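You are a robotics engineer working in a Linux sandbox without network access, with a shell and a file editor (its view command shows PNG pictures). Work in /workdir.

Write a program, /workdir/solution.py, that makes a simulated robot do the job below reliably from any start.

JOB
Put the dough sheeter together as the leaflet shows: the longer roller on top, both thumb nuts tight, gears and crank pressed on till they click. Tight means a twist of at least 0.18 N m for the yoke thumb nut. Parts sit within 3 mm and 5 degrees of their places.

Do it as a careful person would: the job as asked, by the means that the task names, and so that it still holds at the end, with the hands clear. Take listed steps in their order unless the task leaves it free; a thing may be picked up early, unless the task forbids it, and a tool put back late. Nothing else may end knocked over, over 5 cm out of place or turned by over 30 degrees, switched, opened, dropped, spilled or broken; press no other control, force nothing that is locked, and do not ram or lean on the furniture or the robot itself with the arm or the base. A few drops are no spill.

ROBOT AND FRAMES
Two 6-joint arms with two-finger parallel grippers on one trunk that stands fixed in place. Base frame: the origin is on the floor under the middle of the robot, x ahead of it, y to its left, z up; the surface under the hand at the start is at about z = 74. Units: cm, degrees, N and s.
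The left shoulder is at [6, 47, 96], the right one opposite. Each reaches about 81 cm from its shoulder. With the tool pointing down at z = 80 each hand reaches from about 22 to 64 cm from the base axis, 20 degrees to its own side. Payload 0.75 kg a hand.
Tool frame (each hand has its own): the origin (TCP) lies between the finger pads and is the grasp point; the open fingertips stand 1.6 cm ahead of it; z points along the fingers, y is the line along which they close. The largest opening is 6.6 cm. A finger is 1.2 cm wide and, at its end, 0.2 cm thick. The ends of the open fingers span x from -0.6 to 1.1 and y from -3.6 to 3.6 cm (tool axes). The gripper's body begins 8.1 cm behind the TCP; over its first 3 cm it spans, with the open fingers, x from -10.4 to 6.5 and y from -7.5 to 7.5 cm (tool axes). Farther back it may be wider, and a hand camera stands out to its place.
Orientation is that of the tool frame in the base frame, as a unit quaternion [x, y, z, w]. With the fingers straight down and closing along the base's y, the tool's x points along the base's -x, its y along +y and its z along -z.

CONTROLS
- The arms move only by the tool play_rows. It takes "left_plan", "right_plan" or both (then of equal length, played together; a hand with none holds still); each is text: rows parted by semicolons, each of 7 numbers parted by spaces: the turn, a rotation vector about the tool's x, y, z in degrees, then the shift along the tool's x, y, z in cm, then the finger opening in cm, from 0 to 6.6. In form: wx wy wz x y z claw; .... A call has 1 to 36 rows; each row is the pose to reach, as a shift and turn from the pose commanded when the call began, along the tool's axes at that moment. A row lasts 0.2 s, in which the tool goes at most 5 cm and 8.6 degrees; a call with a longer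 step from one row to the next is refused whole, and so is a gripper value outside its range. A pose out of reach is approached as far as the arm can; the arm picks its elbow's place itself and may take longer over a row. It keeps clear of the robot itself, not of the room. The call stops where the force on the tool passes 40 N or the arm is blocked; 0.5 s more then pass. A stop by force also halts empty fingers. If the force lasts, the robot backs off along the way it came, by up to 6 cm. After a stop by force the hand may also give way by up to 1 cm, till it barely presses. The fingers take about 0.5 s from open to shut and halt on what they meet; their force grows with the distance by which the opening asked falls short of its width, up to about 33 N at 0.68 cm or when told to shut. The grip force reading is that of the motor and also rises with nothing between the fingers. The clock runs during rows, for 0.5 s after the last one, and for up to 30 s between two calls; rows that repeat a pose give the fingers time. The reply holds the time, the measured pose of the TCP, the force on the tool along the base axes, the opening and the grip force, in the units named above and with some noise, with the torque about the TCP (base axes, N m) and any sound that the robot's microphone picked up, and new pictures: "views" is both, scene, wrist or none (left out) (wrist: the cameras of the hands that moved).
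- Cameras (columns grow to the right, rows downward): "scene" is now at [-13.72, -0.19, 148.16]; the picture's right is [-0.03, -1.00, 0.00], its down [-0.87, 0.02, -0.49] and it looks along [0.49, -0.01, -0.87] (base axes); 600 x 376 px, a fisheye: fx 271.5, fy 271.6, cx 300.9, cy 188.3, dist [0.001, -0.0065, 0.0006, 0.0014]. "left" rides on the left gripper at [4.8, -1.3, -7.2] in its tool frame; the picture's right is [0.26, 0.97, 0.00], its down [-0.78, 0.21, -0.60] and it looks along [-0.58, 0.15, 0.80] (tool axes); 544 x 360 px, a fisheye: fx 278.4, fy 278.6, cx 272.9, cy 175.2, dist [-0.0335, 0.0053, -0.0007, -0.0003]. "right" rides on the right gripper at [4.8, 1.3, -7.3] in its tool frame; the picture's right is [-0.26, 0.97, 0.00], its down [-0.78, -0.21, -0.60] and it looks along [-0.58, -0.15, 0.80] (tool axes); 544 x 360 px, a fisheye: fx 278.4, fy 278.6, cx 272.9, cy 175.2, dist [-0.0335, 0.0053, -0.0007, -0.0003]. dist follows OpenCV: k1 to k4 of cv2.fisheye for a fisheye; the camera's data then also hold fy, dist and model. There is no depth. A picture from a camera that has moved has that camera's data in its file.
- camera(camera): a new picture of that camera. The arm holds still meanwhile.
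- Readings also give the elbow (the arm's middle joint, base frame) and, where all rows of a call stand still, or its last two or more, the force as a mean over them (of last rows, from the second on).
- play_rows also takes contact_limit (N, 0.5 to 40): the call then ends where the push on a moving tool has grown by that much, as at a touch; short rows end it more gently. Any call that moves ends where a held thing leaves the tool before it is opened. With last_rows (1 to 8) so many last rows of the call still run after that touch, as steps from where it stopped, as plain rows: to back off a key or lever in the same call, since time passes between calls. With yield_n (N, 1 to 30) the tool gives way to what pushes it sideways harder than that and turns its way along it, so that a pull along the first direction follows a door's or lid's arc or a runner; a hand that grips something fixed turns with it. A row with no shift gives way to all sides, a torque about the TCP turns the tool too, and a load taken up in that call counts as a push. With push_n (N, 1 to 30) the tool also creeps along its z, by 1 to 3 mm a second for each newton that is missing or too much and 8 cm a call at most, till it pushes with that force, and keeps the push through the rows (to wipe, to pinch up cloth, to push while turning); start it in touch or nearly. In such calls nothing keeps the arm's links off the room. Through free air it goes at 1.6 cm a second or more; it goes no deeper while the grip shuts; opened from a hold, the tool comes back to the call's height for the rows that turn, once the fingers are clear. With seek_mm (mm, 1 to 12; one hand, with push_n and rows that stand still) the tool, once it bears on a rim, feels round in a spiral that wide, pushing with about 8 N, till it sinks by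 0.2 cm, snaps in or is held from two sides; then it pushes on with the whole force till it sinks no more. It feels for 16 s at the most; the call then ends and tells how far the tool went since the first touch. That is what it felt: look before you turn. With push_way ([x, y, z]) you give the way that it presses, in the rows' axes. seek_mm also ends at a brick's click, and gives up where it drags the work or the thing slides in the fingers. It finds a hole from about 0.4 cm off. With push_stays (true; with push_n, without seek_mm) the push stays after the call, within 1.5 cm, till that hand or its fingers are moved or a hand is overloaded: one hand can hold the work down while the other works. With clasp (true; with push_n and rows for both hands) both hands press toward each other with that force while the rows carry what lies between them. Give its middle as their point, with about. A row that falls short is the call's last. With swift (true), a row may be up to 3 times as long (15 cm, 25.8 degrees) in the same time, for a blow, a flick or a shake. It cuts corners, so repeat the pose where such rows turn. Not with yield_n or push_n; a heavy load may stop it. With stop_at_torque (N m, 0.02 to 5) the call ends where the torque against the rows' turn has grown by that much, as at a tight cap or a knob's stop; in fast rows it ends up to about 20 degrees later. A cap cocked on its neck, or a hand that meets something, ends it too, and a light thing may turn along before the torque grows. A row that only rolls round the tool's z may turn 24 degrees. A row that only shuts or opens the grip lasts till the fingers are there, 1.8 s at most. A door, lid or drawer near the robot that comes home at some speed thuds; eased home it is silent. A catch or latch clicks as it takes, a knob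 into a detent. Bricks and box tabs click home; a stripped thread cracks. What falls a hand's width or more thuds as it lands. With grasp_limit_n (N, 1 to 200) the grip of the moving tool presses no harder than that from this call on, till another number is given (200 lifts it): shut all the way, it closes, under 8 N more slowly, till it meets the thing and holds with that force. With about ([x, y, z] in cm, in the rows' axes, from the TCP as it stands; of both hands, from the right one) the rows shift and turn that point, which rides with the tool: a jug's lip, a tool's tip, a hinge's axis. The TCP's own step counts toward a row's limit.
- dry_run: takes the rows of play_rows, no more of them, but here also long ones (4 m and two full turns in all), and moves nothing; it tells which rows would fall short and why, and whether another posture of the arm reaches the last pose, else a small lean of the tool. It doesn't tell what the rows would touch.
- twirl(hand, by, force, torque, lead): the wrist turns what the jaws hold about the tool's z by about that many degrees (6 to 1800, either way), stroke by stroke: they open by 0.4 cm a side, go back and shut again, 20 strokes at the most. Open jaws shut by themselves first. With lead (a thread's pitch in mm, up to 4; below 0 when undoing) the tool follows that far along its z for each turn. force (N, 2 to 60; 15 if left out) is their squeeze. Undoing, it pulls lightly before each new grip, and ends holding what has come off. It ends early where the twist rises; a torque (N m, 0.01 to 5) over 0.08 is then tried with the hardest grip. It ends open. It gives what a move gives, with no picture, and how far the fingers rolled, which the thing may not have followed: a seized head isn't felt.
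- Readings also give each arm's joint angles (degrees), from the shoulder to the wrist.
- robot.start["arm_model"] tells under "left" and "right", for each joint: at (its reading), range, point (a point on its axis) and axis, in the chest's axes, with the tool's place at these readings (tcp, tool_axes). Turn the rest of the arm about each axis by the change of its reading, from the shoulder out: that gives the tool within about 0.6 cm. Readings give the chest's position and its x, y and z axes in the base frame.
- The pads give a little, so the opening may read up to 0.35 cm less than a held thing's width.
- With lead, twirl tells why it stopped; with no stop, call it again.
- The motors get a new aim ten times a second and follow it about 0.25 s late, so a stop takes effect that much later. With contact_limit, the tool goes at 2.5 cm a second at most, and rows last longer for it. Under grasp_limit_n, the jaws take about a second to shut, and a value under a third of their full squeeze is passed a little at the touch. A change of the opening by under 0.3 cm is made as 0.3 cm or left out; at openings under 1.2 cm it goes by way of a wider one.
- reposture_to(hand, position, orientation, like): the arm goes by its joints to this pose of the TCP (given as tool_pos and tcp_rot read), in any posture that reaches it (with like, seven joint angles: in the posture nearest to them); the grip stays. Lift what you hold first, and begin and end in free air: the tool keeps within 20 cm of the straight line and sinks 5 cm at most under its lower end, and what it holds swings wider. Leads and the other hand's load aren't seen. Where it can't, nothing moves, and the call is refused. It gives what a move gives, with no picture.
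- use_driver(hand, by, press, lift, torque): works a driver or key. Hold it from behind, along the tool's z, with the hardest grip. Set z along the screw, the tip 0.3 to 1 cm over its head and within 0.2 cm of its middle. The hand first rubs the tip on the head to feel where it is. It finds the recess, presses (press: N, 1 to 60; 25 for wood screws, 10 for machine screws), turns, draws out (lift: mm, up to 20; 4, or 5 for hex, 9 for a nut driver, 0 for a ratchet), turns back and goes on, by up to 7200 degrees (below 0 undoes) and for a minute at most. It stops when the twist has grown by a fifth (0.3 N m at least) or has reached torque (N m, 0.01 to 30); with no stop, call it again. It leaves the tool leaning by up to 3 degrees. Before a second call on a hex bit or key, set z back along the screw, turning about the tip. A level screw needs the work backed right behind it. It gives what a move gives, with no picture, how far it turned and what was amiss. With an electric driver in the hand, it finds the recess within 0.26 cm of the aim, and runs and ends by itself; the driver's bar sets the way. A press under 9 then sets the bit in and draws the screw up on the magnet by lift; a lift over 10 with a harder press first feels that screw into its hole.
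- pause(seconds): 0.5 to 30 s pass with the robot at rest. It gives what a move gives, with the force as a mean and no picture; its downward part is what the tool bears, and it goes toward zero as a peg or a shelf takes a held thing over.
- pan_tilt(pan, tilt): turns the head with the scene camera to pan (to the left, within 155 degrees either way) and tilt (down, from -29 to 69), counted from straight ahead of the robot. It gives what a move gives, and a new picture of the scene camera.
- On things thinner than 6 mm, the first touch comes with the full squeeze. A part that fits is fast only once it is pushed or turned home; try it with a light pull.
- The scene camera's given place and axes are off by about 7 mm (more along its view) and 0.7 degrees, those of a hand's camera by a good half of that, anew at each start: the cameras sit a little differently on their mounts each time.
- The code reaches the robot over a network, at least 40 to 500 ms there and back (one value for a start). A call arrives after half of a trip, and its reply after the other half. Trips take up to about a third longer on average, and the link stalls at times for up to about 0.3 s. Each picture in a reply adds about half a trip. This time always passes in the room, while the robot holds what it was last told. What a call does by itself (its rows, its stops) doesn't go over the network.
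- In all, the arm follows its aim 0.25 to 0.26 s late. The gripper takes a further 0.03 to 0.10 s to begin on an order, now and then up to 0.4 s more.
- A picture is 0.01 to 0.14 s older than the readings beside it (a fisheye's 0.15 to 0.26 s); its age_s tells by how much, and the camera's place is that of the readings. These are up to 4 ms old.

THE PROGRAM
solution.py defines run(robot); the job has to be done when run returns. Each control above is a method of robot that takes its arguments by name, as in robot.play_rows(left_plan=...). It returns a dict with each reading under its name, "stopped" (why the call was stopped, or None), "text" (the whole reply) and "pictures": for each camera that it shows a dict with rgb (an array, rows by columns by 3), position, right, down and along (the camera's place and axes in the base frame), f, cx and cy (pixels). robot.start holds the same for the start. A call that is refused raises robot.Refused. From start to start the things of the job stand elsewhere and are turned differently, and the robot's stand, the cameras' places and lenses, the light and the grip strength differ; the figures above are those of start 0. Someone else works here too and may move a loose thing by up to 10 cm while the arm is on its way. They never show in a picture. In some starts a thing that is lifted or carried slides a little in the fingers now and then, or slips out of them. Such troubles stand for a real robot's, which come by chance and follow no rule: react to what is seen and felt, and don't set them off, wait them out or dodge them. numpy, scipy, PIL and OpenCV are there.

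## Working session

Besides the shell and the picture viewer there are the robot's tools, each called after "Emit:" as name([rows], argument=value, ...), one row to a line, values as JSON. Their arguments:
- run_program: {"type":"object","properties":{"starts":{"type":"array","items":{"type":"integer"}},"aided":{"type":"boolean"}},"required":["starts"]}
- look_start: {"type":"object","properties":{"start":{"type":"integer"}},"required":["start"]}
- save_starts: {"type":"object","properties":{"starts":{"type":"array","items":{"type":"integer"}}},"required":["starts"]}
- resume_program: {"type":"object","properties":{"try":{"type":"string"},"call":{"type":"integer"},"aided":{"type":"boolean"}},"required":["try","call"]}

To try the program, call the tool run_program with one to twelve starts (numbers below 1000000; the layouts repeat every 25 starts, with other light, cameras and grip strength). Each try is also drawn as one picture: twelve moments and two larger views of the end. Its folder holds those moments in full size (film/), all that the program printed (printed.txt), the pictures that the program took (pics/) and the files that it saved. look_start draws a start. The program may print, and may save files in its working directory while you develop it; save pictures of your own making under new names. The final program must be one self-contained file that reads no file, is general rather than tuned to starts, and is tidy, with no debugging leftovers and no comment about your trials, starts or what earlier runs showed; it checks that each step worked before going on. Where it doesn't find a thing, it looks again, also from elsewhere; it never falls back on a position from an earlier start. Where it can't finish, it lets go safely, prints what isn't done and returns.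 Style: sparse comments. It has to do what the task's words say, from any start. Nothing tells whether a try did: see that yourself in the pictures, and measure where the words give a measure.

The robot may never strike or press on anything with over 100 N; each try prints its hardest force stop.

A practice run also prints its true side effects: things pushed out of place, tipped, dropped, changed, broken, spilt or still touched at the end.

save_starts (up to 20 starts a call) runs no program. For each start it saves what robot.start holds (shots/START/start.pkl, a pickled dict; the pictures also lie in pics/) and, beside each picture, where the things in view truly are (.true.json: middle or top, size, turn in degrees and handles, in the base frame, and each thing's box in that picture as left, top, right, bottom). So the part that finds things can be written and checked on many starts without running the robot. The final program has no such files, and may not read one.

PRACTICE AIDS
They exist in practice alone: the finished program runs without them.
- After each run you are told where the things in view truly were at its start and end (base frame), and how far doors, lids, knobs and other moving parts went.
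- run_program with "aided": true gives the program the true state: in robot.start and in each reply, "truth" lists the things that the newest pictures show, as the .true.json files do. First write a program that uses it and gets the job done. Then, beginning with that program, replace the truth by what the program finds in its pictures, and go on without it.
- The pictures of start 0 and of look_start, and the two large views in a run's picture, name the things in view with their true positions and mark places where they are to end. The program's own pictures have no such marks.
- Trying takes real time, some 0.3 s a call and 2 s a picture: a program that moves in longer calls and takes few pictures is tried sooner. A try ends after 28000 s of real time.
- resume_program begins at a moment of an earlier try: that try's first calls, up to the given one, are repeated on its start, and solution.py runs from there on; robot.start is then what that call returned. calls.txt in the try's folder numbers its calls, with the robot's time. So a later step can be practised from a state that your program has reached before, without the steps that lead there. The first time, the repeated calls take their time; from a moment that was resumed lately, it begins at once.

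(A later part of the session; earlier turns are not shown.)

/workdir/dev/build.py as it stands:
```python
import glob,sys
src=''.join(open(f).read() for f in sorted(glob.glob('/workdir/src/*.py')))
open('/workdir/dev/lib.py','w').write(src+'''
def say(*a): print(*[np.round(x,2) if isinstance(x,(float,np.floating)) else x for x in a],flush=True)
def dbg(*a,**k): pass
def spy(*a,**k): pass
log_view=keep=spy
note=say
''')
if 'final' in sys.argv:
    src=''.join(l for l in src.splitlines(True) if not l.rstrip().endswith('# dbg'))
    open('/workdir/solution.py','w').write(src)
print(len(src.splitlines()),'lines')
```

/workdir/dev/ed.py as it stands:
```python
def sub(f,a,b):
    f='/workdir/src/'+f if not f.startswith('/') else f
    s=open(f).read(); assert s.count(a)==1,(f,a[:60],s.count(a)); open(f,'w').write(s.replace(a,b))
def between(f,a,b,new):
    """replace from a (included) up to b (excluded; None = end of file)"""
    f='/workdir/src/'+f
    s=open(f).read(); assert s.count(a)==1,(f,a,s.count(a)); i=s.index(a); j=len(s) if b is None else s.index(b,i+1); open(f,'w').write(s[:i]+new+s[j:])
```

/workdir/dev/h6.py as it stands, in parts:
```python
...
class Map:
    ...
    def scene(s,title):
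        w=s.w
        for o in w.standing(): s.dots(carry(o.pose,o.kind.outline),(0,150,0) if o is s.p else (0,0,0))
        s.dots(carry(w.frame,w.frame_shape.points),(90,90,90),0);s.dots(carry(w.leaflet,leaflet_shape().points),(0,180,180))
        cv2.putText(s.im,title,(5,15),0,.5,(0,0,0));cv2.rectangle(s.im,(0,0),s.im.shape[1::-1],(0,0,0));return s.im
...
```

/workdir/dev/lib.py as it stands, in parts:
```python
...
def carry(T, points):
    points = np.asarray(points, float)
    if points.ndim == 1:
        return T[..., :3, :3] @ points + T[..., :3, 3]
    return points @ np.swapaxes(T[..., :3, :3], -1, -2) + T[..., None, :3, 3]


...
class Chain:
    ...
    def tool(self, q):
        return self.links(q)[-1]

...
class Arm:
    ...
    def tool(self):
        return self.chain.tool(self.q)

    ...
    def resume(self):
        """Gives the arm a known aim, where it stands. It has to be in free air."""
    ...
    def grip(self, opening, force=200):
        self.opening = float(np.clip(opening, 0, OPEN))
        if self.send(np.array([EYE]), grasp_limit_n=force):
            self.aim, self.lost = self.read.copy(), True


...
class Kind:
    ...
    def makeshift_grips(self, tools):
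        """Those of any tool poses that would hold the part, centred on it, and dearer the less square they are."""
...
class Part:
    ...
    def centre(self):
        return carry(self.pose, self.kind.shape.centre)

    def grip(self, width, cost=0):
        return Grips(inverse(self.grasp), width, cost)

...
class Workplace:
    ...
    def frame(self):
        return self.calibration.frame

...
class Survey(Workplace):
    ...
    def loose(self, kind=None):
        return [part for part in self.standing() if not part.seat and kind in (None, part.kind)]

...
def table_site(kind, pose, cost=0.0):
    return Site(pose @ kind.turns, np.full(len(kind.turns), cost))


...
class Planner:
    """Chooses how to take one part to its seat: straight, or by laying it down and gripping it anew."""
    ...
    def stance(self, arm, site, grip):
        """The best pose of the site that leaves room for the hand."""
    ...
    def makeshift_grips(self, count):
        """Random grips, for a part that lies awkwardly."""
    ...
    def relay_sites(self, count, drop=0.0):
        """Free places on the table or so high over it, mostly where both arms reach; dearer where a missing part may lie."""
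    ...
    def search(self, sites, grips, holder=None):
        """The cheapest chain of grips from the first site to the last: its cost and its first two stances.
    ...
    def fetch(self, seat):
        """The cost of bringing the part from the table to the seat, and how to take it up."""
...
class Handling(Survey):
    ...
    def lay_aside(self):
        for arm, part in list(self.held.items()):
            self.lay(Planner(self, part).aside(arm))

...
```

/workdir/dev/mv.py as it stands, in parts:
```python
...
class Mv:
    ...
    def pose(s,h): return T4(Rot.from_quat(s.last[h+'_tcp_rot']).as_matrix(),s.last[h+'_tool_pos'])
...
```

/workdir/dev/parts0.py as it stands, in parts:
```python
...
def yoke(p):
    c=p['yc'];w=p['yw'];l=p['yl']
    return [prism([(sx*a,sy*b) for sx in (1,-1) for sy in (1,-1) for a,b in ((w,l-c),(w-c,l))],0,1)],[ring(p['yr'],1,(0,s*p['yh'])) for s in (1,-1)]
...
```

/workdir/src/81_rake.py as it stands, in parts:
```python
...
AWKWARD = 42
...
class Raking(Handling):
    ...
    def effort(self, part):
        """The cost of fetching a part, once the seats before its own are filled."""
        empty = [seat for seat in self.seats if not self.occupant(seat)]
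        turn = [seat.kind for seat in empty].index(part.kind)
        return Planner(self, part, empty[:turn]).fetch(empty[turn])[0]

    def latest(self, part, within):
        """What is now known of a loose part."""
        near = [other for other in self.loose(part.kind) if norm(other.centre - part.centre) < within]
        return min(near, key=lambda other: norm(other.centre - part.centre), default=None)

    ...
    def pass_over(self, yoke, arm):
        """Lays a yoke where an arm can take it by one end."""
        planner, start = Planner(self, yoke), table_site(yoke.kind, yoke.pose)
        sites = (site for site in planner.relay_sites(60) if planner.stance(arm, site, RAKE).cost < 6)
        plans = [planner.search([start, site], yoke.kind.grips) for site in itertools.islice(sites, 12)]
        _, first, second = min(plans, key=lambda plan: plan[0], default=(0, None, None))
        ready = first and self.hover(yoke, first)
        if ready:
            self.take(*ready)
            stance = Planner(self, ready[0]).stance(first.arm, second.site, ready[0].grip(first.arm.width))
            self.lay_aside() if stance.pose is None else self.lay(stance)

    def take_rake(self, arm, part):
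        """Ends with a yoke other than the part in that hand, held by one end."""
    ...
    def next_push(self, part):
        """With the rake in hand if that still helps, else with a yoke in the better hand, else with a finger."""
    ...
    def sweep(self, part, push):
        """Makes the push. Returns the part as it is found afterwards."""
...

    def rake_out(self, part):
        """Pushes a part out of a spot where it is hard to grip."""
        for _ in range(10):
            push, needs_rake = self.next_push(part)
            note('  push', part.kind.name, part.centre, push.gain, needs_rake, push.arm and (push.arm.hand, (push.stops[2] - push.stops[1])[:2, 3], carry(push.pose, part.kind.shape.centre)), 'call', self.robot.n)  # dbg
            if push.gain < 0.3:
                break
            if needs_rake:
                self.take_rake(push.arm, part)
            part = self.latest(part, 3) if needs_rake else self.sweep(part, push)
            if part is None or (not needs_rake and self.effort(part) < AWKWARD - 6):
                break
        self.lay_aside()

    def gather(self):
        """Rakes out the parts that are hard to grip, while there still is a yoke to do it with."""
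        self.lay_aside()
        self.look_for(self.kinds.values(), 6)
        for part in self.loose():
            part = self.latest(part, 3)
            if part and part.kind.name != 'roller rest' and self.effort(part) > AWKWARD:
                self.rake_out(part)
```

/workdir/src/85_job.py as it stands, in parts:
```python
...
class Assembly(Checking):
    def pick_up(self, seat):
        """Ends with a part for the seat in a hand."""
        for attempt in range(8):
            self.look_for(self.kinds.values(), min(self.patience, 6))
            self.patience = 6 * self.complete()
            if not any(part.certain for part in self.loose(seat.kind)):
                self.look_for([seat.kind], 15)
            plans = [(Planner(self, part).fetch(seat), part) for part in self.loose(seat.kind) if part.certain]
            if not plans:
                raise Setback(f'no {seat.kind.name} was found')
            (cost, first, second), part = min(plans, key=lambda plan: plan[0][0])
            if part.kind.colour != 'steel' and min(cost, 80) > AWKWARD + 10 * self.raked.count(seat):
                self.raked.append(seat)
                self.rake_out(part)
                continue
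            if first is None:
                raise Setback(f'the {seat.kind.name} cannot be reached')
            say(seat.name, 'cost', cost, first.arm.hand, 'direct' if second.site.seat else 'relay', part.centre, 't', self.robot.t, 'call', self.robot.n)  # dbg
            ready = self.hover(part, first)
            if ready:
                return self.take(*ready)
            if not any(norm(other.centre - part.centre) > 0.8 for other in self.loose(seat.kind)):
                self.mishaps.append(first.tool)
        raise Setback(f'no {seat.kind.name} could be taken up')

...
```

```bash
cd /workdir; cat src/70_cell.py src/71_survey.py
```

```text
# ---------------------------------------------------------------- the workplace

class Workplace:
    """The two arms, and what is known of the table they work at."""

    def __init__(self, robot):
        self.robot = robot
        self.arms = [Arm(robot, 'left', -1), Arm(robot, 'right', 1)]
        self.rng = np.random.default_rng(0)
        self.frame_shape = frame_shape()
        self.kinds = make_kinds()
        self.seats = make_seats(self.kinds)
        self.calibration = None
        self.leaflet = None
        self.flanks = np.array([-61.0, 61.0])
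        self.parts = []
        self.held = {}
        self.mishaps = []

    @property
    def frame(self):
        return self.calibration.frame

    def other(self, arm):
        return self.arms[1 - self.arms.index(arm)]

    def furniture(self):
        """What never moves: the table, walls that may stand beside it, the robot's own stand, the frame and the leaflet."""
        bulk = [crate((-50, 150), (-150, 150), (0, TABLE)), crate((-30, 17.5), (-65, 65), (77, 83.4))]
        bulk += [crate((-50, 150), (y, 3 * y), (0, 200)) for y in self.flanks]
        bulk += [rod(9, carry(a.nominal.base, -13 * Z), carry(a.nominal.base, 4 * Z)) for a in self.arms]
        if self.calibration is None:
            return bulk + [crate((20, 150), (-150, 150), (0, TABLE + 18))]
        return bulk + [b.at(self.frame) for b in frame_bulk()] + [b.at(self.leaflet) for b in leaflet_bulk()]

    def standing(self, but=()):
        return [part for part in self.parts if part not in but and part not in self.held.values()]

    def bulk(self, but=(), table=True):
        return self.furniture()[not table:] + [b.at(part.pose) for part in self.standing(but) for b in part.kind.bulk]

    def obstacles(self, but=(), table=True):
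        return Obstacles(self.bulk(but, table))

    def traffic(self, arm, floor=TABLE + CLUTTER):
        """What a travelling arm keeps away from: also the other arm, and whatever may lie on the table."""
        return Obstacles(self.bulk() + [crate((18, 150), (-150, 150), (0, floor))] + arm_bulk(self.other(arm)))

    def scenery(self, but=()):
        return [(self.frame_shape, self.frame)] + [(part.kind.shape, part.pose) for part in self.standing(but)]

    def body(self, arm):
        part = self.held.get(arm)
        return Body(arm.width, carry(part.grasp, part.kind.outline)) if part else hand_body(round(arm.opening, 1))

    def move(self, arm, goal, margin=2.0, rest=0):
        """Takes the arm through free air to a posture."""
        if arm.lost:
            arm.resume()
        body = self.body(arm)
        lowest = carry(arm.chain.tool([arm.q, goal]), body.balls[..., :3].reshape(-1, 3))[..., 2].min()
        obstacles = self.traffic(arm, min(TABLE + CLUTTER, lowest - 1))
        path, gaps = find_route(arm.chain, body, arm.load, obstacles, arm.q, goal, margin, self.rng)
        way = arm.follow(path, np.clip(1.2 * gaps, 1.2, 4.2), rest)
        arm.learn(goal, way)

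    def park(self, arm):
        if np.abs(arm.q - PARKED)[:5].max() > 8:
            self.move(arm, np.r_[PARKED[:5], np.clip(arm.q[5], -100, 100)])

    def go(self, arm, goal, opening, margin=2.0):
        """Brings an empty hand to rest at a posture, with the other arm out of the way."""
        self.park(self.other(arm))
        arm.opening = opening
        self.move(arm, goal, margin, rest=2)

    def viewpoints(self, arm, targets, distances, lowest=40, margin=2.5):
        """Random free postures whose camera looks at the targets from at least that many degrees above."""
        n = len(targets)
        camera = (shift(targets) @ spin(Z, self.rng.uniform(0, 360, n)) @ spin(Y, 180 - self.rng.uniform(0, 90 - lowest, n))
                  @ spin(Z, self.rng.uniform(0, 360, n)) @ shift(-self.rng.uniform(*distances, (n, 1)) * Z))
        q = arm.chain.joints(camera @ spin(X, -8) @ inverse(arm.mount))
        q = q[(slack(q) > 8) & (np.abs(q[:, 3]) < 100)][:300]
        return q[self.traffic(arm).gap(arm.chain, hand_body(OPEN), q, margin) >= margin] if len(q) else q

    def calibrate(self, arm):
        """Looks at the frame from many postures. Returns the pictures, with their readings."""
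        taken = []
        for count in (7, 4, 4):
            targets = carry(self.frame, 8 * Z) + self.rng.normal(0, 1.5, (4000, 3))
            postures = self.viewpoints(arm, targets, (21, 30), lowest=25, margin=4.5)
            new = []
            for q in self.calibration.most_telling(arm, postures, count):
                self.move(arm, q, margin=4.5, rest=2)
                new.append((arm.read, arm.look()))
            taken += new
            self.calibration.see_fingers(arm, [view for _, view in taken])
            for read, view in new:
                self.calibration.see_frame(arm, read, arm.reposed(read, view), self.frame_shape, wide=True)
                view.cache.clear()
            self.calibration.solve()
            if arm in self.calibration.mounts and self.calibration.agreeing(arm) >= 6:
                return taken
        raise Setback(f'the {arm.hand} arm could not be calibrated')


# ---------------------------------------------------------------- looking over the table

CELL = 1.5
CELLS = lattice(np.arange(19.5, 105, CELL), np.arange(-90, 90.1, CELL), [TABLE]).reshape(-1, 121, 3)


def best_place(view, image, places, on, off):
    """The one of many poses whose points on lie on high values of the image and whose points off on low ones."""
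    scores = np.concatenate([view.lookup(image, view.pixels(carry(T, on))).mean(1)
                             - view.lookup(image, view.pixels(carry(T, off))).mean(1)
                             for T in np.array_split(places, len(places) // 2000 + 1)])
    return places[scores.argmax()] if scores.max() > 0.3 else None


def table_places(xs, ys):
    return products(shift(lattice(xs, ys, [TABLE])), spin(Z, np.arange(-30, 31, 4)))


def find_frame(view, shares, shape):
    on = np.vstack([lattice([-5.5, -4.7], np.linspace(-8, 8, 7), [1.2]), lattice([-5, -2, 1], [-9.3, 9.3], [1.2]),
                    lattice([-STUD, STUD], [-CHEEK, CHEEK], [3, 6, 9, 12, 14])])
    off = np.vstack([lattice([-7.5], np.linspace(-9, 9, 7), [0]), lattice([-5, -2, 1], [-11.5, 11.5], [0]),
                     lattice([5, 8], [-4, 0, 4], [9.7])])
    T = best_place(view, shares['green'], table_places(np.arange(26, 70), np.arange(-30, 31)), on, off)
    return None if T is None else fit_edges([view], shape, T, [1, 1, 0, 0, 0, 5], reaches=(3, 2)).pose


def find_leaflet(view, shares):
    def border(grow):
        ys, zs = np.linspace(-21 - grow, 21 + grow, 12), np.linspace(-grow, 29.7 + grow, 9)
        return carry(BOARD, np.vstack([lattice([0], ys, zs[[0, -1]]), lattice([0], ys[[0, -1]], zs)]))

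    T = best_place(view, cv2.GaussianBlur(shares['white'], (0, 0), 1.2), table_places(np.arange(45, 105), np.arange(-45, 46)),
                   np.vstack([border(-0.9), border(-3)]), border(1.8))
    return None if T is None else fit_edges([view], leaflet_shape(), T, [1, 1, 0, 0, 0, 5], T, reaches=(3, 2)).pose


class Survey(Workplace):
    """Keeps the list of parts true. For each cell of the table, doubt tells how much a look at it is worth."""

    def __init__(self, robot):
        super().__init__(robot)
        self.top = self.doubt = None
        self.patience, self.done, self.raked = 6, [], []

    def head_view(self, pan=0, tilt=50):
        return View(self.robot.pan_tilt(pan=pan, tilt=tilt)['pictures']['scene'])

    def get_bearings(self, view):
        """Finds frame, leaflet and table top with the head's camera. Tells whether it has."""
        middle = (CELLS[..., 0] > 26) & (CELLS[..., 0] < 62) & (np.abs(CELLS[..., 1]) < 45)
        shares = colour_shares(view.rgb, paint(view.size, [view.pixels(CELLS[middle])]) > 0)
        frame, self.leaflet = find_frame(view, shares, self.frame_shape), find_leaflet(view, shares)
        if frame is None or self.leaflet is None:
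            return False
        self.calibration = Calibration(self.arms, frame)
        plain = cv2.erode((view.lookup(shares['table'], view.pixels(CELLS)) > 0.5).astype(np.uint8), np.ones((3, 3)))
        labels = cv2.connectedComponents(plain)[1]
        cells = np.argwhere((np.bincount(labels[middle], minlength=labels.max() + 1) > 25)[labels] & (labels > 0))[:, ::-1]
        under_plate = cells[cells[:, 1] < 5] * [1, 0]
        self.top = fatten(paint(plain.shape[::-1], [np.vstack([cells, under_plate])]), 1)
        self.doubt = self.top.astype(float)
        ys = CELLS[0, self.top.sum(0) > 20, 1]
        self.flanks = np.array([ys.min(initial=-58) - 3, ys.max(initial=58) + 3])
        return True

    def set_up(self):
        """Finds the frame, calibrates both arms on it, and finds the parts."""
        for arm in self.arms:
            self.park(arm)
        if not any(self.get_bearings(self.head_view(*way)) for way in ((0, 50), (20, 45), (-20, 45), (0, 60))):
            raise Setback('the frame and the leaflet were not found')
        taken = []
        for arm in self.arms:
            taken += [(arm, *shot) for shot in self.calibrate(arm)]
            self.park(arm)
        views = [arm.reposed(read, view) for arm, read, view in taken]
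        self.leaflet = fit_edges(views, leaflet_shape(), self.leaflet, [1.5, 1.5, 0, 0, 0, 3], self.leaflet,
                                 self.scenery(), (12, 8, 5, 3)).pose
        keep(self, 'cal')  # dbg
        for (arm, *_), view in zip(taken, views):
            self.observe(view, arm)
        self.look_for(self.kinds.values(), 20)

    def cell_values(self, grid, points):
        i = np.round((points[:, :2] - CELLS[0, 0, :2]) / CELL).astype(int)
        within = np.clip(i, 0, np.array(grid.shape) - 1)
        return grid[tuple(within.T)] * (i == within).all(1)

    def loose(self, kind=None):
        return [part for part in self.standing() if not part.seat and kind in (None, part.kind)]

    def missing(self, kind):
        return max(1, sum(seat.kind is kind for seat in self.seats)) - sum(part.kind is kind and part.certain for part in self.parts)

    def complete(self):
        return not any(self.missing(kind) > 0 for kind in self.kinds.values())

    def suspicion(self):
        """The doubt, but for the cells that known things stand on."""
        return self.doubt * (self.obstacles(table=False).nearest(CELLS + 0.3 * Z) > 0.6)

    def blinds(self, arm):
        """What hides the table from an arm's camera, or from the head's."""
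        fixed = [b.at(part.pose) for part in self.parts if part.seat for b in part.kind.bulk]
        return Obstacles(self.furniture()[1:] + fixed + [b for other in self.arms if other is not arm for b in arm_bulk(other)])

    def glance(self, view, arm=None):
        """Reads a picture of the table, and clears the cells that it shows bare."""
        pixels = lattice(np.arange(1.5, view.size[0], 4), np.arange(1.5, view.size[1], 4))
        points = view.on_level(pixels, TABLE)
        free = view.inside(pixels) & self.cell_values(self.top, points)
        view.screens += [(part.kind.shape, holder.tool @ part.grasp) for holder, part in self.held.items()]
        free[free] = ~self.blinds(arm).hides(view.eye, points[free], 0.2 if arm else 1.2) & ~view.hidden(points[free], grow=0.1)
        if free.sum() < 100:
            return None
        free = np.kron(free.reshape(-1, view.size[1] // 4).T, np.ones((4, 4), bool))
        glance = Glance(view, ~fatten(~free, 1), self.scenery(self.loose()))
        plain = cv2.blur(glance.shares['table'], (3, 3)) > 0.6
        shown = glance.shown(CELLS) & (norm(CELLS - view.eye, axis=2) < (60 if arm else 200))
        odd = shown & view.lookup(fatten(~plain & glance.top, 3), view.pixels(CELLS))
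        self.doubt[shown & ~odd] = 0
        self.doubt[odd & (norm(CELLS - view.eye, axis=2) < 35)] *= 0.5
        return glance

    def forget(self, part):
        """Strikes a part that is not where it was, and casts doubt on the table round there."""
        self.parts.remove(part)
        self.doubt = np.maximum(self.doubt, self.top * (0.15 + np.exp(-norm((CELLS - part.centre)[..., :2], axis=2) ** 2 / 250)))

    def enter(self, found):
        """Adds a part, in the place of a less clearly seen one that was taken for it or is one too many."""
        rivals = [part for part in self.loose() if part.kind.colour == found.kind.colour and norm(part.centre - found.centre) < 2.5]
        if not rivals and self.missing(found.kind) < 1:
            rivals = sorted(self.loose(found.kind), key=lambda part: part.clarity)[:1]
            if not rivals:
                return
        if all(rival.clarity < found.clarity for rival in rivals):
            self.parts = [part for part in self.parts if part not in rivals] + [found]

    def lookalikes(self, kind):
        return [other for other in self.kinds.values() if other is kind or other.colour == kind.colour != 'wood']

    def review(self, glance, part, decisive):
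        """Finds a known part anew. A decisive picture overrules what was known. Returns the part as now known."""
        found = glance.find(glance.view.pixels(carry(part.pose, np.vstack(part.kind.painted).mean(0))), self.lookalikes(part.kind), part)
        spy(glance, part.kind.colour, glance.view.pixels(part.centre), found)  # dbg
        if found and (decisive or found.clarity > part.clarity or not part.certain):
            self.parts.remove(part)
            self.enter(found)
            return found
        if decisive:
            return self.forget(part)
        return part

    def observe(self, view, arm, target=None):
        """Checks the loose parts against a hand's picture, and looks for parts in what they leave unexplained.

        Returns the target as the picture has it, if it is there.
        """
        log_view(self, view, arm, target, 'table')  # dbg
        glance = self.glance(view, arm)
        if glance is None:
            return None
        sure = []
        for part in sorted(self.loose(), key=lambda part: norm(part.centre - view.eye) + 9 * (part.kind.name == 'roller rest')):
            clarity, agreement = glance.clarity(part), glance.agreement(part)[0]
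            decisive = part is target or (clarity > 9 and agreement < 0.1)
            if part not in self.parts:
                continue
            if clarity > 4 and agreement < -0.15:
                part = self.forget(part)
            elif decisive or 0.5 * clarity > part.clarity or (clarity > 4 and not part.certain):
                part = self.review(glance, part, decisive)
            if part:
                glance.account_for(part)
                sure += [part] * bool(clarity > 2)
        for name in ('lower roller', 'roller rest', 'crank', 'bottom bearing', 'middle bearing', 'top bearing', 'yoke', 'red gear'):
            kinds = self.lookalikes(self.kinds[name])
            for pixel in itertools.islice(glance.blobs(kinds[0].colour), 5):
                if any(self.missing(kind) > 0 or set(self.loose(kind)) - set(sure) for kind in kinds):
                    found = glance.find(pixel, kinds)
                    spy(glance, kinds[0].colour, pixel, found)  # dbg
                    if found:
                        self.enter(found)
                        glance.account_for(found)
                        sure.append(found)
        for roller in glance.undecided + [part for part in self.loose() if part.kind.colour == 'steel']:
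            line = Obstacles([rod(CELL, -13 * Z, 13 * Z).at(roller.pose)])
            self.doubt[line.nearest(CELLS + 2.5 * Z) < 0] = 0 if roller.certain and roller in self.parts else 3
        view.cache.clear()
        return next((part for part in sure if target and part in self.parts and target.matches(part)), None)

    def best_viewpoint(self):
        """The arm and posture whose camera would see most of the doubtful cells."""
        weights = self.suspicion().ravel() + 1e-4 * self.top.ravel()
        cells = CELLS.reshape(-1, 3)[self.rng.choice(len(weights), 3000, p=weights / weights.sum())] + Z
        targets = cells + self.rng.normal(0, 1, (3000, 3)) * np.linspace(0, 15, 3000)[:, None] * (X + Y)
        blinds, fingers, choices = Obstacles(self.bulk(table=False)), fingers_shape(OPEN), []
        for arm in [arm for arm in self.arms if arm not in self.held]:
            for q in self.viewpoints(arm, targets, (17, 32), lowest=42)[:120]:
                tool = arm.chain.tool(q)
                view = arm.lens.copy(tool @ arm.mount, None)
                view.screens = [(fingers, tool)]
                away = norm(cells[:200] - view.eye, axis=1)
                near = view.inside(view.pixels(cells[:200]), 25) & (away < 42)
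                seen = ~(blinds.hides(view.eye, cells[:200][near], 0.5) | view.hidden(cells[:200][near], grow=0.3))
                steep = (view.eye[2] - TABLE) / away[near]
                choices.append(((seen * steep * np.minimum(1, 26 / away[near])).sum() / (12 + travel(arm.q, q)), arm, q))
        return max(choices, key=lambda choice: choice[0], default=(0, None, None))[1:]

    def look_for(self, kinds, looks):
        """Looks round until all parts of these kinds are found. Tells whether they are."""
        for k in range(looks):
            if not any(self.missing(kind) > 0 for kind in kinds):
                return True
            if k % 5 == 0:
                self.glance(self.head_view())
            arm, q = self.best_viewpoint()
            if arm:
                self.go(arm, q, OPEN, margin=2.5)
                self.observe(arm.look(), arm)
            self.doubt *= np.where(self.doubt > 0.5, 0.85 if arm else 0.1, 1)
        return not any(self.missing(kind) > 0 for kind in kinds)
```

```bash
cd /workdir; cat dev/h6.py; grep -n -i -e "yoke" runs/039_start61/log.txt | head -20; cd dev; cat > h10.py <<'E'
from h6 import *
for ck in ('s8','s9'):
  w=resume(f'039_start61/ck_{ck}.pkl',None);w.mishaps=[]
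  print(ck,w.frame[:3,3].round(1),[(p.kind.name,p.centre[:2].round(1)) for p in w.loose()])
  p=min(w.loose(w.kinds['yoke']),key=lambda p:p.centre[0]);seat=w.seats[9]
  for i in range(5):
    t=time.time();cost,a,b=Planner(w,p).fetch(seat)
    print(round(cost,1),a and (a.arm.hand,round(float(a.grip.costs),1),round(a.cost,1),a.tool[:3,2].round(1),round(b.cost,1)),round(time.time()-t),flush=True)
m=Map(w,p,10);cv2.imwrite('../tmp/a.png',m.scene('61'))
E
python h10.py
```

```text
from h5 import *
class Map:
    def __init__(s,w,p,sc=12):
        s.im=np.full((40*sc,34*sc,3),255,np.uint8);s.c=p.centre;s.sc=sc;s.w,s.p=w,p
    def dots(s,P,col,r=1):
        for x,y in np.asarray(P)[:,:2]: cv2.circle(s.im,(int((s.c[1]+17-y)*s.sc),int((s.c[0]+16-x)*s.sc)),r,col,-1)
    def scene(s,title):
        w=s.w
        for o in w.standing(): s.dots(carry(o.pose,o.kind.outline),(0,150,0) if o is s.p else (0,0,0))
        s.dots(carry(w.frame,w.frame_shape.points),(90,90,90),0);s.dots(carry(w.leaflet,leaflet_shape().points),(0,180,180))
        cv2.putText(s.im,title,(5,15),0,.5,(0,0,0));cv2.rectangle(s.im,(0,0),s.im.shape[1::-1],(0,0,0));return s.im
if __name__=='__main__':
  ims=[]
  for k in eval(sys.argv[1]):
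    w,p=case(k);pl=Planner(w,p);rng=w.rng;m=Map(w,p)
    for arm,cols in zip(w.arms,(((255,120,0),(255,210,160)),((0,0,255),(170,170,255)))):
      for op,col in zip((6.6,0.0),cols[::-1]):
        n=150000
        pts=np.c_[p.centre[:2]+rng.uniform(-16,16,(n,2)),np.full(n,74.5)]
        T=pl.poking_poses(pts,TIP+rng.choice([-1,1],(n,1))*op/2*Y)
        q=arm.chain.joints(T);ok=slack(q-arm.offsets)>1.2;T,q,pts=T[ok],q[ok],pts[ok]
        cell=(pts[:,0]//1.5*1000+pts[:,1]//1.5);o=np.argsort(cell,kind='stable');rank=np.arange(len(o))-np.searchsorted(cell[o],cell[o]);keep=o[rank<25]
        q,pts=q[keep],pts[keep]
        g=pl.obstacles.gap(arm.chain,hand_body(op),q,.2)>.1
        m.dots(pts[g],col,2)
    ims.append(m.scene(f'{k} {CASES[k][0]} {p.kind.name}'))
  cv2.imwrite('../tmp/a.png',tile(ims,4))
234:left yoke cost 14.36 right relay [ 51.42 -40.    74.5 ] t 774.3 call 300
243:left yoke cost 4.96 left direct [24.46 -9.95 74.5 ] t 815.1 call 316
268:  push yoke [24.02  3.65 74.5 ] 2.45 False ('left', array([4.2 , 0.13]), array([27.39,  3.38, 74.5 ])) call 335
271:  push yoke [27.3   3.43 74.5 ] 0 False None call 341
272:  push yoke [27.3   3.43 74.5 ] 0 False None call 341
273:  push yoke [27.3   3.43 74.5 ] 0 False None call 341
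274:  push yoke [27.3   3.43 74.5 ] 0 False None call 341
275:SETBACK right yoke the yoke cannot be reached call 341
276:SETBACK right yoke the yoke cannot be reached call 341
277:SETBACK right yoke the yoke cannot be reached call 341
278:SETBACK right yoke the yoke cannot be reached call 341
279:SETBACK right yoke the yoke cannot be reached call 341
280:SETBACK right yoke the yoke cannot be reached call 341
281:SETBACK right yoke the yoke cannot be reached call 341
282:FAILED Setback('the yoke cannot be reached') call 341
292:lib.Setback: the yoke cannot be reached
s8 [35.3  4.7 74. ] [('yoke', array([24. ,  3.6])), ('thumb nut', array([ 47.7, -16.3])), ('crank', array([ 34.5, -15.9])), ('white gear', array([ 41.9, -26.4])), ('red gear', array([ 39.1, -40.7])), ('yoke', array([ 51.4, -40. ])), ('thumb nut', array([ 55.7, -19.2])), ('roller rest', array([38.4, 33.5]))]
39.6 ('right', 23.0, np.float64(3.9), array([-0.1, -0.1, -1. ]), np.float64(0.0)) 1
37.2 ('left', 18.9, np.float64(4.5), array([-0.1,  0.1, -1. ]), np.float64(0.0)) 1
36.9 ('right', 19.7, np.float64(4.0), array([-0.1,  0.1, -1. ]), np.float64(0.0)) 2
39.0 ('right', 23.3, np.float64(3.0), array([-0.1, -0. , -1. ]), np.float64(0.0)) 1
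37.9 ('right', 22.1, np.float64(3.1), array([-0.1,  0. , -1. ]), np.float64(0.0)) 1
s9 [35.3  4.7 74. ] [('thumb nut', array([ 47.7, -16.3])), ('crank', array([ 34.5, -15.9])), ('white gear', array([ 41.9, -26.4])), ('red gear', array([ 39.1, -40.7])), ('thumb nut', array([ 55.7, -19.2])), ('roller rest', array([38.4, 33.5])), ('yoke', array([24. ,  3.6]))]
42.4 ('right', 26.2, np.float64(3.5), array([-0.2, -0.1, -1. ]), np.float64(0.0)) 1
35.8 ('left', 17.4, np.float64(4.6), array([-0.1, -0. , -1. ]), np.float64(0.0)) 2
38.6 ('left', 20.6, np.float64(4.2), array([-0.1, -0.2, -1. ]), np.float64(0.0)) 1
37.4 ('right', 19.7, np.float64(5.0), array([-0.1, -0.1, -1. ]), np.float64(0.0)) 1
38.7 ('right', 21.9, np.float64(4.1), array([-0.1,  0. , -1. ]), np.float64(0.0)) 1
```

View /workdir/runs/039_start61/film.png

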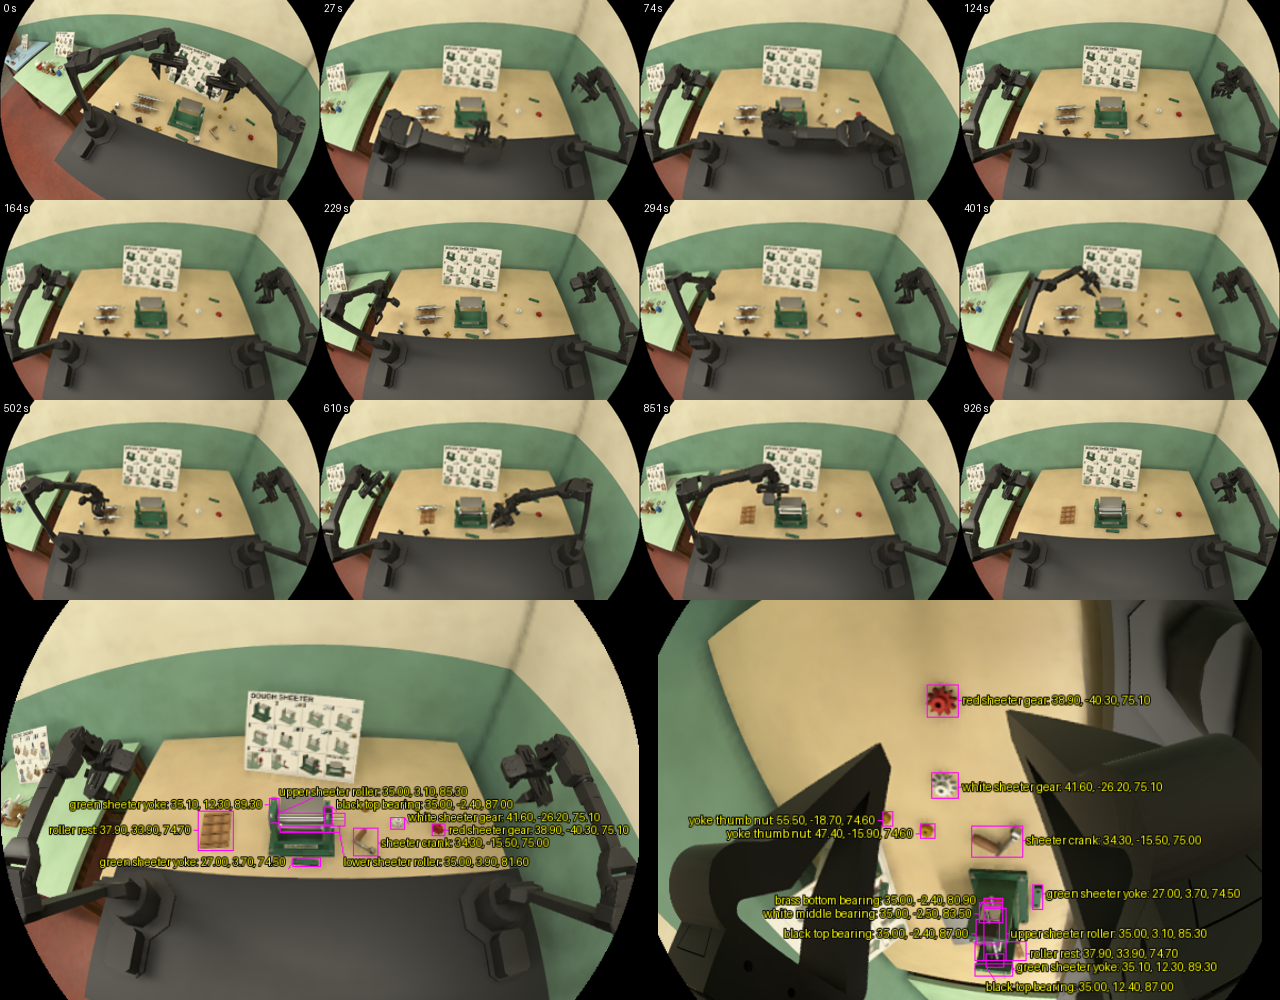

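```bash
cd /workdir/dev; cat ed.py; cat > /tmp/e1.py <<'E'
import sys; sys.path.insert(0,'/workdir/dev')
from ed import *
between('81_rake.py','    def rake_out(self, part):','    def gather(self):','''    def helps(self, part, push):
        """Whether a push gains something without making the part harder to grip."""
        if push.gain < 0.3:
            return False
        before, pose, part.pose = self.effort(part), part.pose, push.pose
        after, part.pose = self.effort(part), pose
        note('  efforts', before, after)  # dbg
        return before > 2 * AWKWARD or after < before + 2

    def rake_out(self, part):
        """Pushes a part out of a spot where it is hard to grip. Tells whether it has set about that."""
        begun = False
        for _ in range(10):
            push, needs_rake = self.next_push(part)
            note('  push', part.kind.name, part.centre, push.gain, needs_rake, push.arm and (push.arm.hand, (push.stops[2] - push.stops[1])[:2, 3], carry(push.pose, part.kind.shape.centre)), 'call', self.robot.n)  # dbg
            if not self.helps(part, push):
                break
            begun = True
            if needs_rake:
                self.take_rake(push.arm, part)
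            part = self.latest(part, 3) if needs_rake else self.sweep(part, push)
            if part is None or (not needs_rake and self.effort(part) < AWKWARD - 6):
                break
        self.lay_aside()
        return begun

''')
sub('85_job.py','''            if part.kind.colour != 'steel' and min(cost, 80) > AWKWARD + 10 * self.raked.count(seat):
                self.raked.append(seat)
                self.rake_out(part)
                continue
''','''            if part.kind.colour != 'steel' and min(cost, 80) > AWKWARD + 10 * self.raked.count(seat):
                self.raked.append(seat)
                if self.rake_out(part):
                    continue
''')
sub('81_rake.py','''        plans = [planner.search([start, site], yoke.kind.grips) for site in itertools.islice(sites, 12)]
''','''        relays, grips = planner.relay_sites(12), yoke.kind.grips + planner.makeshift_grips(12000)
        plans = [planner.search([start, *relays, site], grips) for site in itertools.islice(sites, 12)]
''')
E
python /tmp/e1.py; python build.py; grep -n "def rake_out" -A22 ../src/81_rake.py; cat h5.py | grep -n CASES | head -2; grep -n -i -e "rake" -e push ../runs/039_start64/log.txt | head
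```

```text
def sub(f,a,b):
    f='/workdir/src/'+f if not f.startswith('/') else f
    s=open(f).read(); assert s.count(a)==1,(f,a[:60],s.count(a)); open(f,'w').write(s.replace(a,b))
def between(f,a,b,new):
    """replace from a (included) up to b (excluded; None = end of file)"""
    f='/workdir/src/'+f
    s=open(f).read(); assert s.count(a)==1,(f,a,s.count(a)); i=s.index(a); j=len(s) if b is None else s.index(b,i+1); open(f,'w').write(s[:i]+new+s[j:])
2884 lines
104:    def rake_out(self, part):
105-        """Pushes a part out of a spot where it is hard to grip. Tells whether it has set about that."""
106-        begun = False
107-        for _ in range(10):
108-            push, needs_rake = self.next_push(part)
109-            note('  push', part.kind.name, part.centre, push.gain, needs_rake, push.arm and (push.arm.hand, (push.stops[2] - push.stops[1])[:2, 3], carry(push.pose, part.kind.shape.centre)), 'call', self.robot.n)  # dbg
110-            if not self.helps(part, push):
111-                break
112-            begun = True
113-            if needs_rake:
114-                self.take_rake(push.arm, part)
115-            part = self.latest(part, 3) if needs_rake else self.sweep(part, push)
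116-            if part is None or (not needs_rake and self.effort(part) < AWKWARD - 6):
117-                break
118-        self.lay_aside()
119-        return begun
120-
121-    def gather(self):
122-        """Rakes out the parts that are hard to grip, while there still is a yoke to do it with."""
123-        self.lay_aside()
124-        self.look_for(self.kinds.values(), 6)
125-        for part in self.loose():
126-            part = self.latest(part, 3)
3:CASES=(('032_start4','s7','top bearing',(64,-2)),('032_start8','s9','yoke',(61,-2)),('035_start24','s9','yoke',(54,7)),('035_start23','s7','top bearing',(64,-1)),('030_start3','s1','bottom bearing',(60,9)),('035_start0','s14','crank',(57,-8)),('034_start14','s2','yoke',(64,5)),('034_start18','s1','crank',(64,-12)),('034_start18','s1','top bearing',(61,3)),('032_start21','s4','middle bearing',(55,-15)),('032_start17','s9','yoke',(23,-13)),('035_start11','s7','yoke',(24,4)),('032_start1','s2','yoke',(67,-14)),('035_start13','s4','middle bearing',(60,12)))
5:    run,ck,name,at=CASES[k]
198:  push yoke [63.54  4.69 74.5 ] 5.71 True ('left', array([1.39, 7.58]), array([62.06, 10.02, 74.5 ])) call 278
199:SETBACK no yoke could be taken for a rake call 278
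200:  push yoke [63.54  4.69 74.5 ] 7.32 True ('left', array([-1.15,  9.19]), array([61.1 , 12.99, 74.5 ])) call 278
201:SETBACK no yoke could be taken for a rake call 278
202:  push yoke [63.54  4.69 74.5 ] 4.91 True ('left', array([  2.7 , -10.09]), array([64.89, -4.65, 74.5 ])) call 278
203:SETBACK no yoke could be taken for a rake call 278
238:  push yoke [63.54  4.69 74.5 ] 0 False None call 310
239:  push yoke [63.54  4.69 74.5 ] 0 False None call 310
240:  push yoke [63.54  4.69 74.5 ] 0 False None call 310
```

```bash
cd /workdir/dev; sed -n 195,260p ../runs/039_start64/log.txt | cut -c1-200; cat > h10.py <<'E'
from h6 import *
lib.note=print
w=resume(f'039_start61/ck_s9.pkl',None);w.mishaps=[]
p=min(w.loose(w.kinds['yoke']),key=lambda p:p.centre[0]);seat=w.seats[9]
for i in range(3):
    push,nr=w.next_push(p);print(push.gain,nr,push.pose is not None and push.pose[:2,3],w.helps(p,push))
w=resume(f'039_start64/ck_s8.pkl',None);w.mishaps=[]
print([(p.kind.name,p.centre[:2].round(1)) for p in w.loose()],w.frame[:2,3])
yoke=min(w.loose(w.kinds['yoke']),key=lambda p:p.centre[1]);arm=w.arms[0]
for i in range(3):
    t=time.time()
    planner, start = Planner(w, yoke), table_site(yoke.kind, yoke.pose)
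    sites = (site for site in planner.relay_sites(60) if planner.stance(arm, site, RAKE).cost < 6)
    relays, grips = planner.relay_sites(12), yoke.kind.grips + planner.makeshift_grips(12000)
    plans = [planner.search([start, *relays, site], grips) for site in itertools.islice(sites, 12)]
    print([round(p[0]) if p[1] else None for p in plans],time.time()-t)
E
python h10.py
```

```text
  frame [-0.01  0.04  0.02  0.01  0.01  0.03] q 0.71 255.79
  seated 0.68 39.84 0.94 short -0.0
== checkpoint s8 after call 261
  push yoke [63.54  4.69 74.5 ] 5.71 True ('left', array([1.39, 7.58]), array([62.06, 10.02, 74.5 ])) call 278
SETBACK no yoke could be taken for a rake call 278
  push yoke [63.54  4.69 74.5 ] 7.32 True ('left', array([-1.15,  9.19]), array([61.1 , 12.99, 74.5 ])) call 278
SETBACK no yoke could be taken for a rake call 278
  push yoke [63.54  4.69 74.5 ] 4.91 True ('left', array([  2.7 , -10.09]), array([64.89, -4.65, 74.5 ])) call 278
SETBACK no yoke could be taken for a rake call 278
left yoke cost 32.86 right relay [ 66.18 -28.88  74.5 ] t 785.4 call 278
  [view 80 table]
  hover [-0.   -0.07 -0.    0.02 -0.02  0.08] 11.62 16
  at part [ 0.07  0.08  0.03  0.41 -0.22 -0.03] open 2.7
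  width 1.77 of 2.0 z [ 0.27 -0.09 -0.96] [-1.9 -0.3  3.8]
  [view 81 hold]
  hold SLID [ 0.05 -0.03  0.01 -0.01  0.11 -0.42] q 0.37 | loose [ 0.02 -0.12  0.7   5.15 10.   -4.33] 0.61
  laid [28.7   4.14 74.  ] [ 0.05 -0.04 -0.02  0.08 -0.07 -0.14] [-0.1 -0.1  1.3]
  [view 82 table]
left yoke cost 0.01 left direct [28.69  3.98 74.5 ] t 844.3 call 292
  [view 83 table]
  hover [-0.08  0.06  0.   -0.01 -0.01 -0.4 ] 13.94 16
  at part [ 0.02 -0.03  0.06  0.09  0.04  0.28] open 4.2
  width 1.7 of 1.8 z [-0. -0. -1.] [0.9 0.5 5.5]
  [view 84 hold]
  hold  [-0.04 -0.01  0.    0.03 -0.03 -0.02] q 0.7 | loose [-0.04 -0.01  0.02  0.26 -0.33  0.01] 0.7
  [view 85 hold]
  hold  [ 0.04 -0.01  0.03  0.02  0.04 -0.13] q 0.67 | loose [-0.    0.01  0.16  0.   -1.51  0.1 ] 0.69
  frame [0.01 0.02 0.04 0.04 0.05 0.06] q 0.71 185.61
  short 0.0 z [-0.  0. -1.] left
  lined up [0.02 0.06 2.61 0.19 0.16 0.  ]
  feel 2.2 left 1.68 [ 0.03 -0.05  1.68  0.12  0.03 -0.11] [ 0.1 -0.3  1.2]
  feel 2.2 left 1.68 [ 0.03 -0.05  1.68  0.12  0.03 -0.11] [ 0.1 -0.3  1.2]
  feel 2.2 left 1.68 [ 0.03 -0.05  1.68  0.12  0.03 -0.11] [ 0.1 -0.3  1.2]
  feel 2.2 left 1.68 [ 0.03 -0.05  1.68  0.12  0.03 -0.11] [ 0.1 -0.3  1.2]
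  feel 1.0 left 0.39 [ 0.03 -0.04  0.39  0.12  0.04 -0.12] [ 0.9 -1.   0.7]
  feel 1.0 left 0.39 [ 0.03 -0.04  0.39  0.12  0.04 -0.12] [ 0.9 -1.   0.7]
  feel 1.0 left 0.39 [ 0.03 -0.04  0.39  0.12  0.04 -0.12] [ 0.9 -1.   0.7]
  feel 1.0 left 0.39 [ 0.03 -0.04  0.39  0.12  0.04 -0.12] [ 0.9 -1.   0.7]
  down 0.06 [ 0.08 -0.08  0.06  0.02 -0.07 -0.01] [ 0.1  0.  10.9]
  [view 86 seated]
  frame [ 0.    0.01  0.05 -0.05 -0.02  0.04] q 0.71 187.55
  seated 0.69 92.27 0.97 short -0.05
== checkpoint s9 after call 310
  push yoke [63.54  4.69 74.5 ] 0 False None call 310
  push yoke [63.54  4.69 74.5 ] 0 False None call 310
  push yoke [63.54  4.69 74.5 ] 0 False None call 310
right yoke cost 41.25 left relay [63.54  4.69 74.5 ] t 888.5 call 310
  [view 87 table]
  hover [-0.12  0.08 -0.01  0.04  0.    0.27] 9.54 16
  at part [-0.01 -0.14  0.06  0.42  0.   -0.06] open 2.7
  width 1.7 of 2.0 z [ 0.25 -0.7  -0.67] [-3.7  2.4  2.3]
  [view 88 hold]
  hold SLID [-0.12  0.   -0.01 -0.05  0.12  0.08] q 0.39 | loose [-0.41 -0.01  0.46 -3.48  0.08 -0.48] 0.53
  laid [32.01  8.6  74.  ] [-0.18  0.06 -0.03  0.15  0.26 -0.31] [-1.6  1.4  3.4]
  [view 89 table]
right yoke cost 0.79 right direct [32.18  9.   74.5 ] t 950.5 call 325
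  [view 90 table]
  hover [-0.01 -0.1  -0.   -0.01 -0.    1.03] 12.1 16
  at part [-0.03 -0.01  0.04  0.08  0.07 -0.09] open 4.2
  width 1.7 of 1.8 z [-0.05  0.38 -0.92] [-2.7 -5.3  0.8]
  [view 91 hold]
  hold  [0.04 0.01 0.01 0.12 0.03 0.22] q 0.68 | loose [ 0.04 -0.    0.07  1.18 -0.52  0.56] 0.7
  [view 92 hold]
  hold  [ 0.02 -0.    0.01 -0.05 -0.02 -0.01] q 0.69 | loose [ 0.01 -0.01  0.06 -0.24 -1.06 -0.29] 0.69
  frame [-0.   -0.01  0.   -0.01 -0.03  0.08] q 0.74 141.52
  short -0.0 z [ 0.39  0.   -0.92] right
  efforts 36.49892547675441 inf
2.4014476121808026 False [27.08  3.58] False
  efforts 36.31404228476224 inf
2.4433037333994965 False [27.46  3.05] False
  efforts 42.62884781780279 inf
2.460324226832063 False [27.43  3.4 ] False
[('yoke', array([63.5,  4.7])), ('thumb nut', array([59.3, -3.9])), ('crank', array([ 50. , -29.4])), ('red gear', array([48.3, -9.3])), ('roller rest', array([52.4, 38.2])), ('white gear', array([ 28.3, -29.8])), ('yoke', array([ 66.2, -28.9]))] [44.65  4.78]
[33, 34, 33, 35, 35, 34, 35, 35, 35, 33] 2.0910451412200928
[34, 33, 33, 34, 35, 34, 39, 33, 33, 33] 1.9659230709075928
[33, 34, 33, 33, 37, 33, 32, 33, 33, 33, 32, 35] 2.0420351028442383
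```

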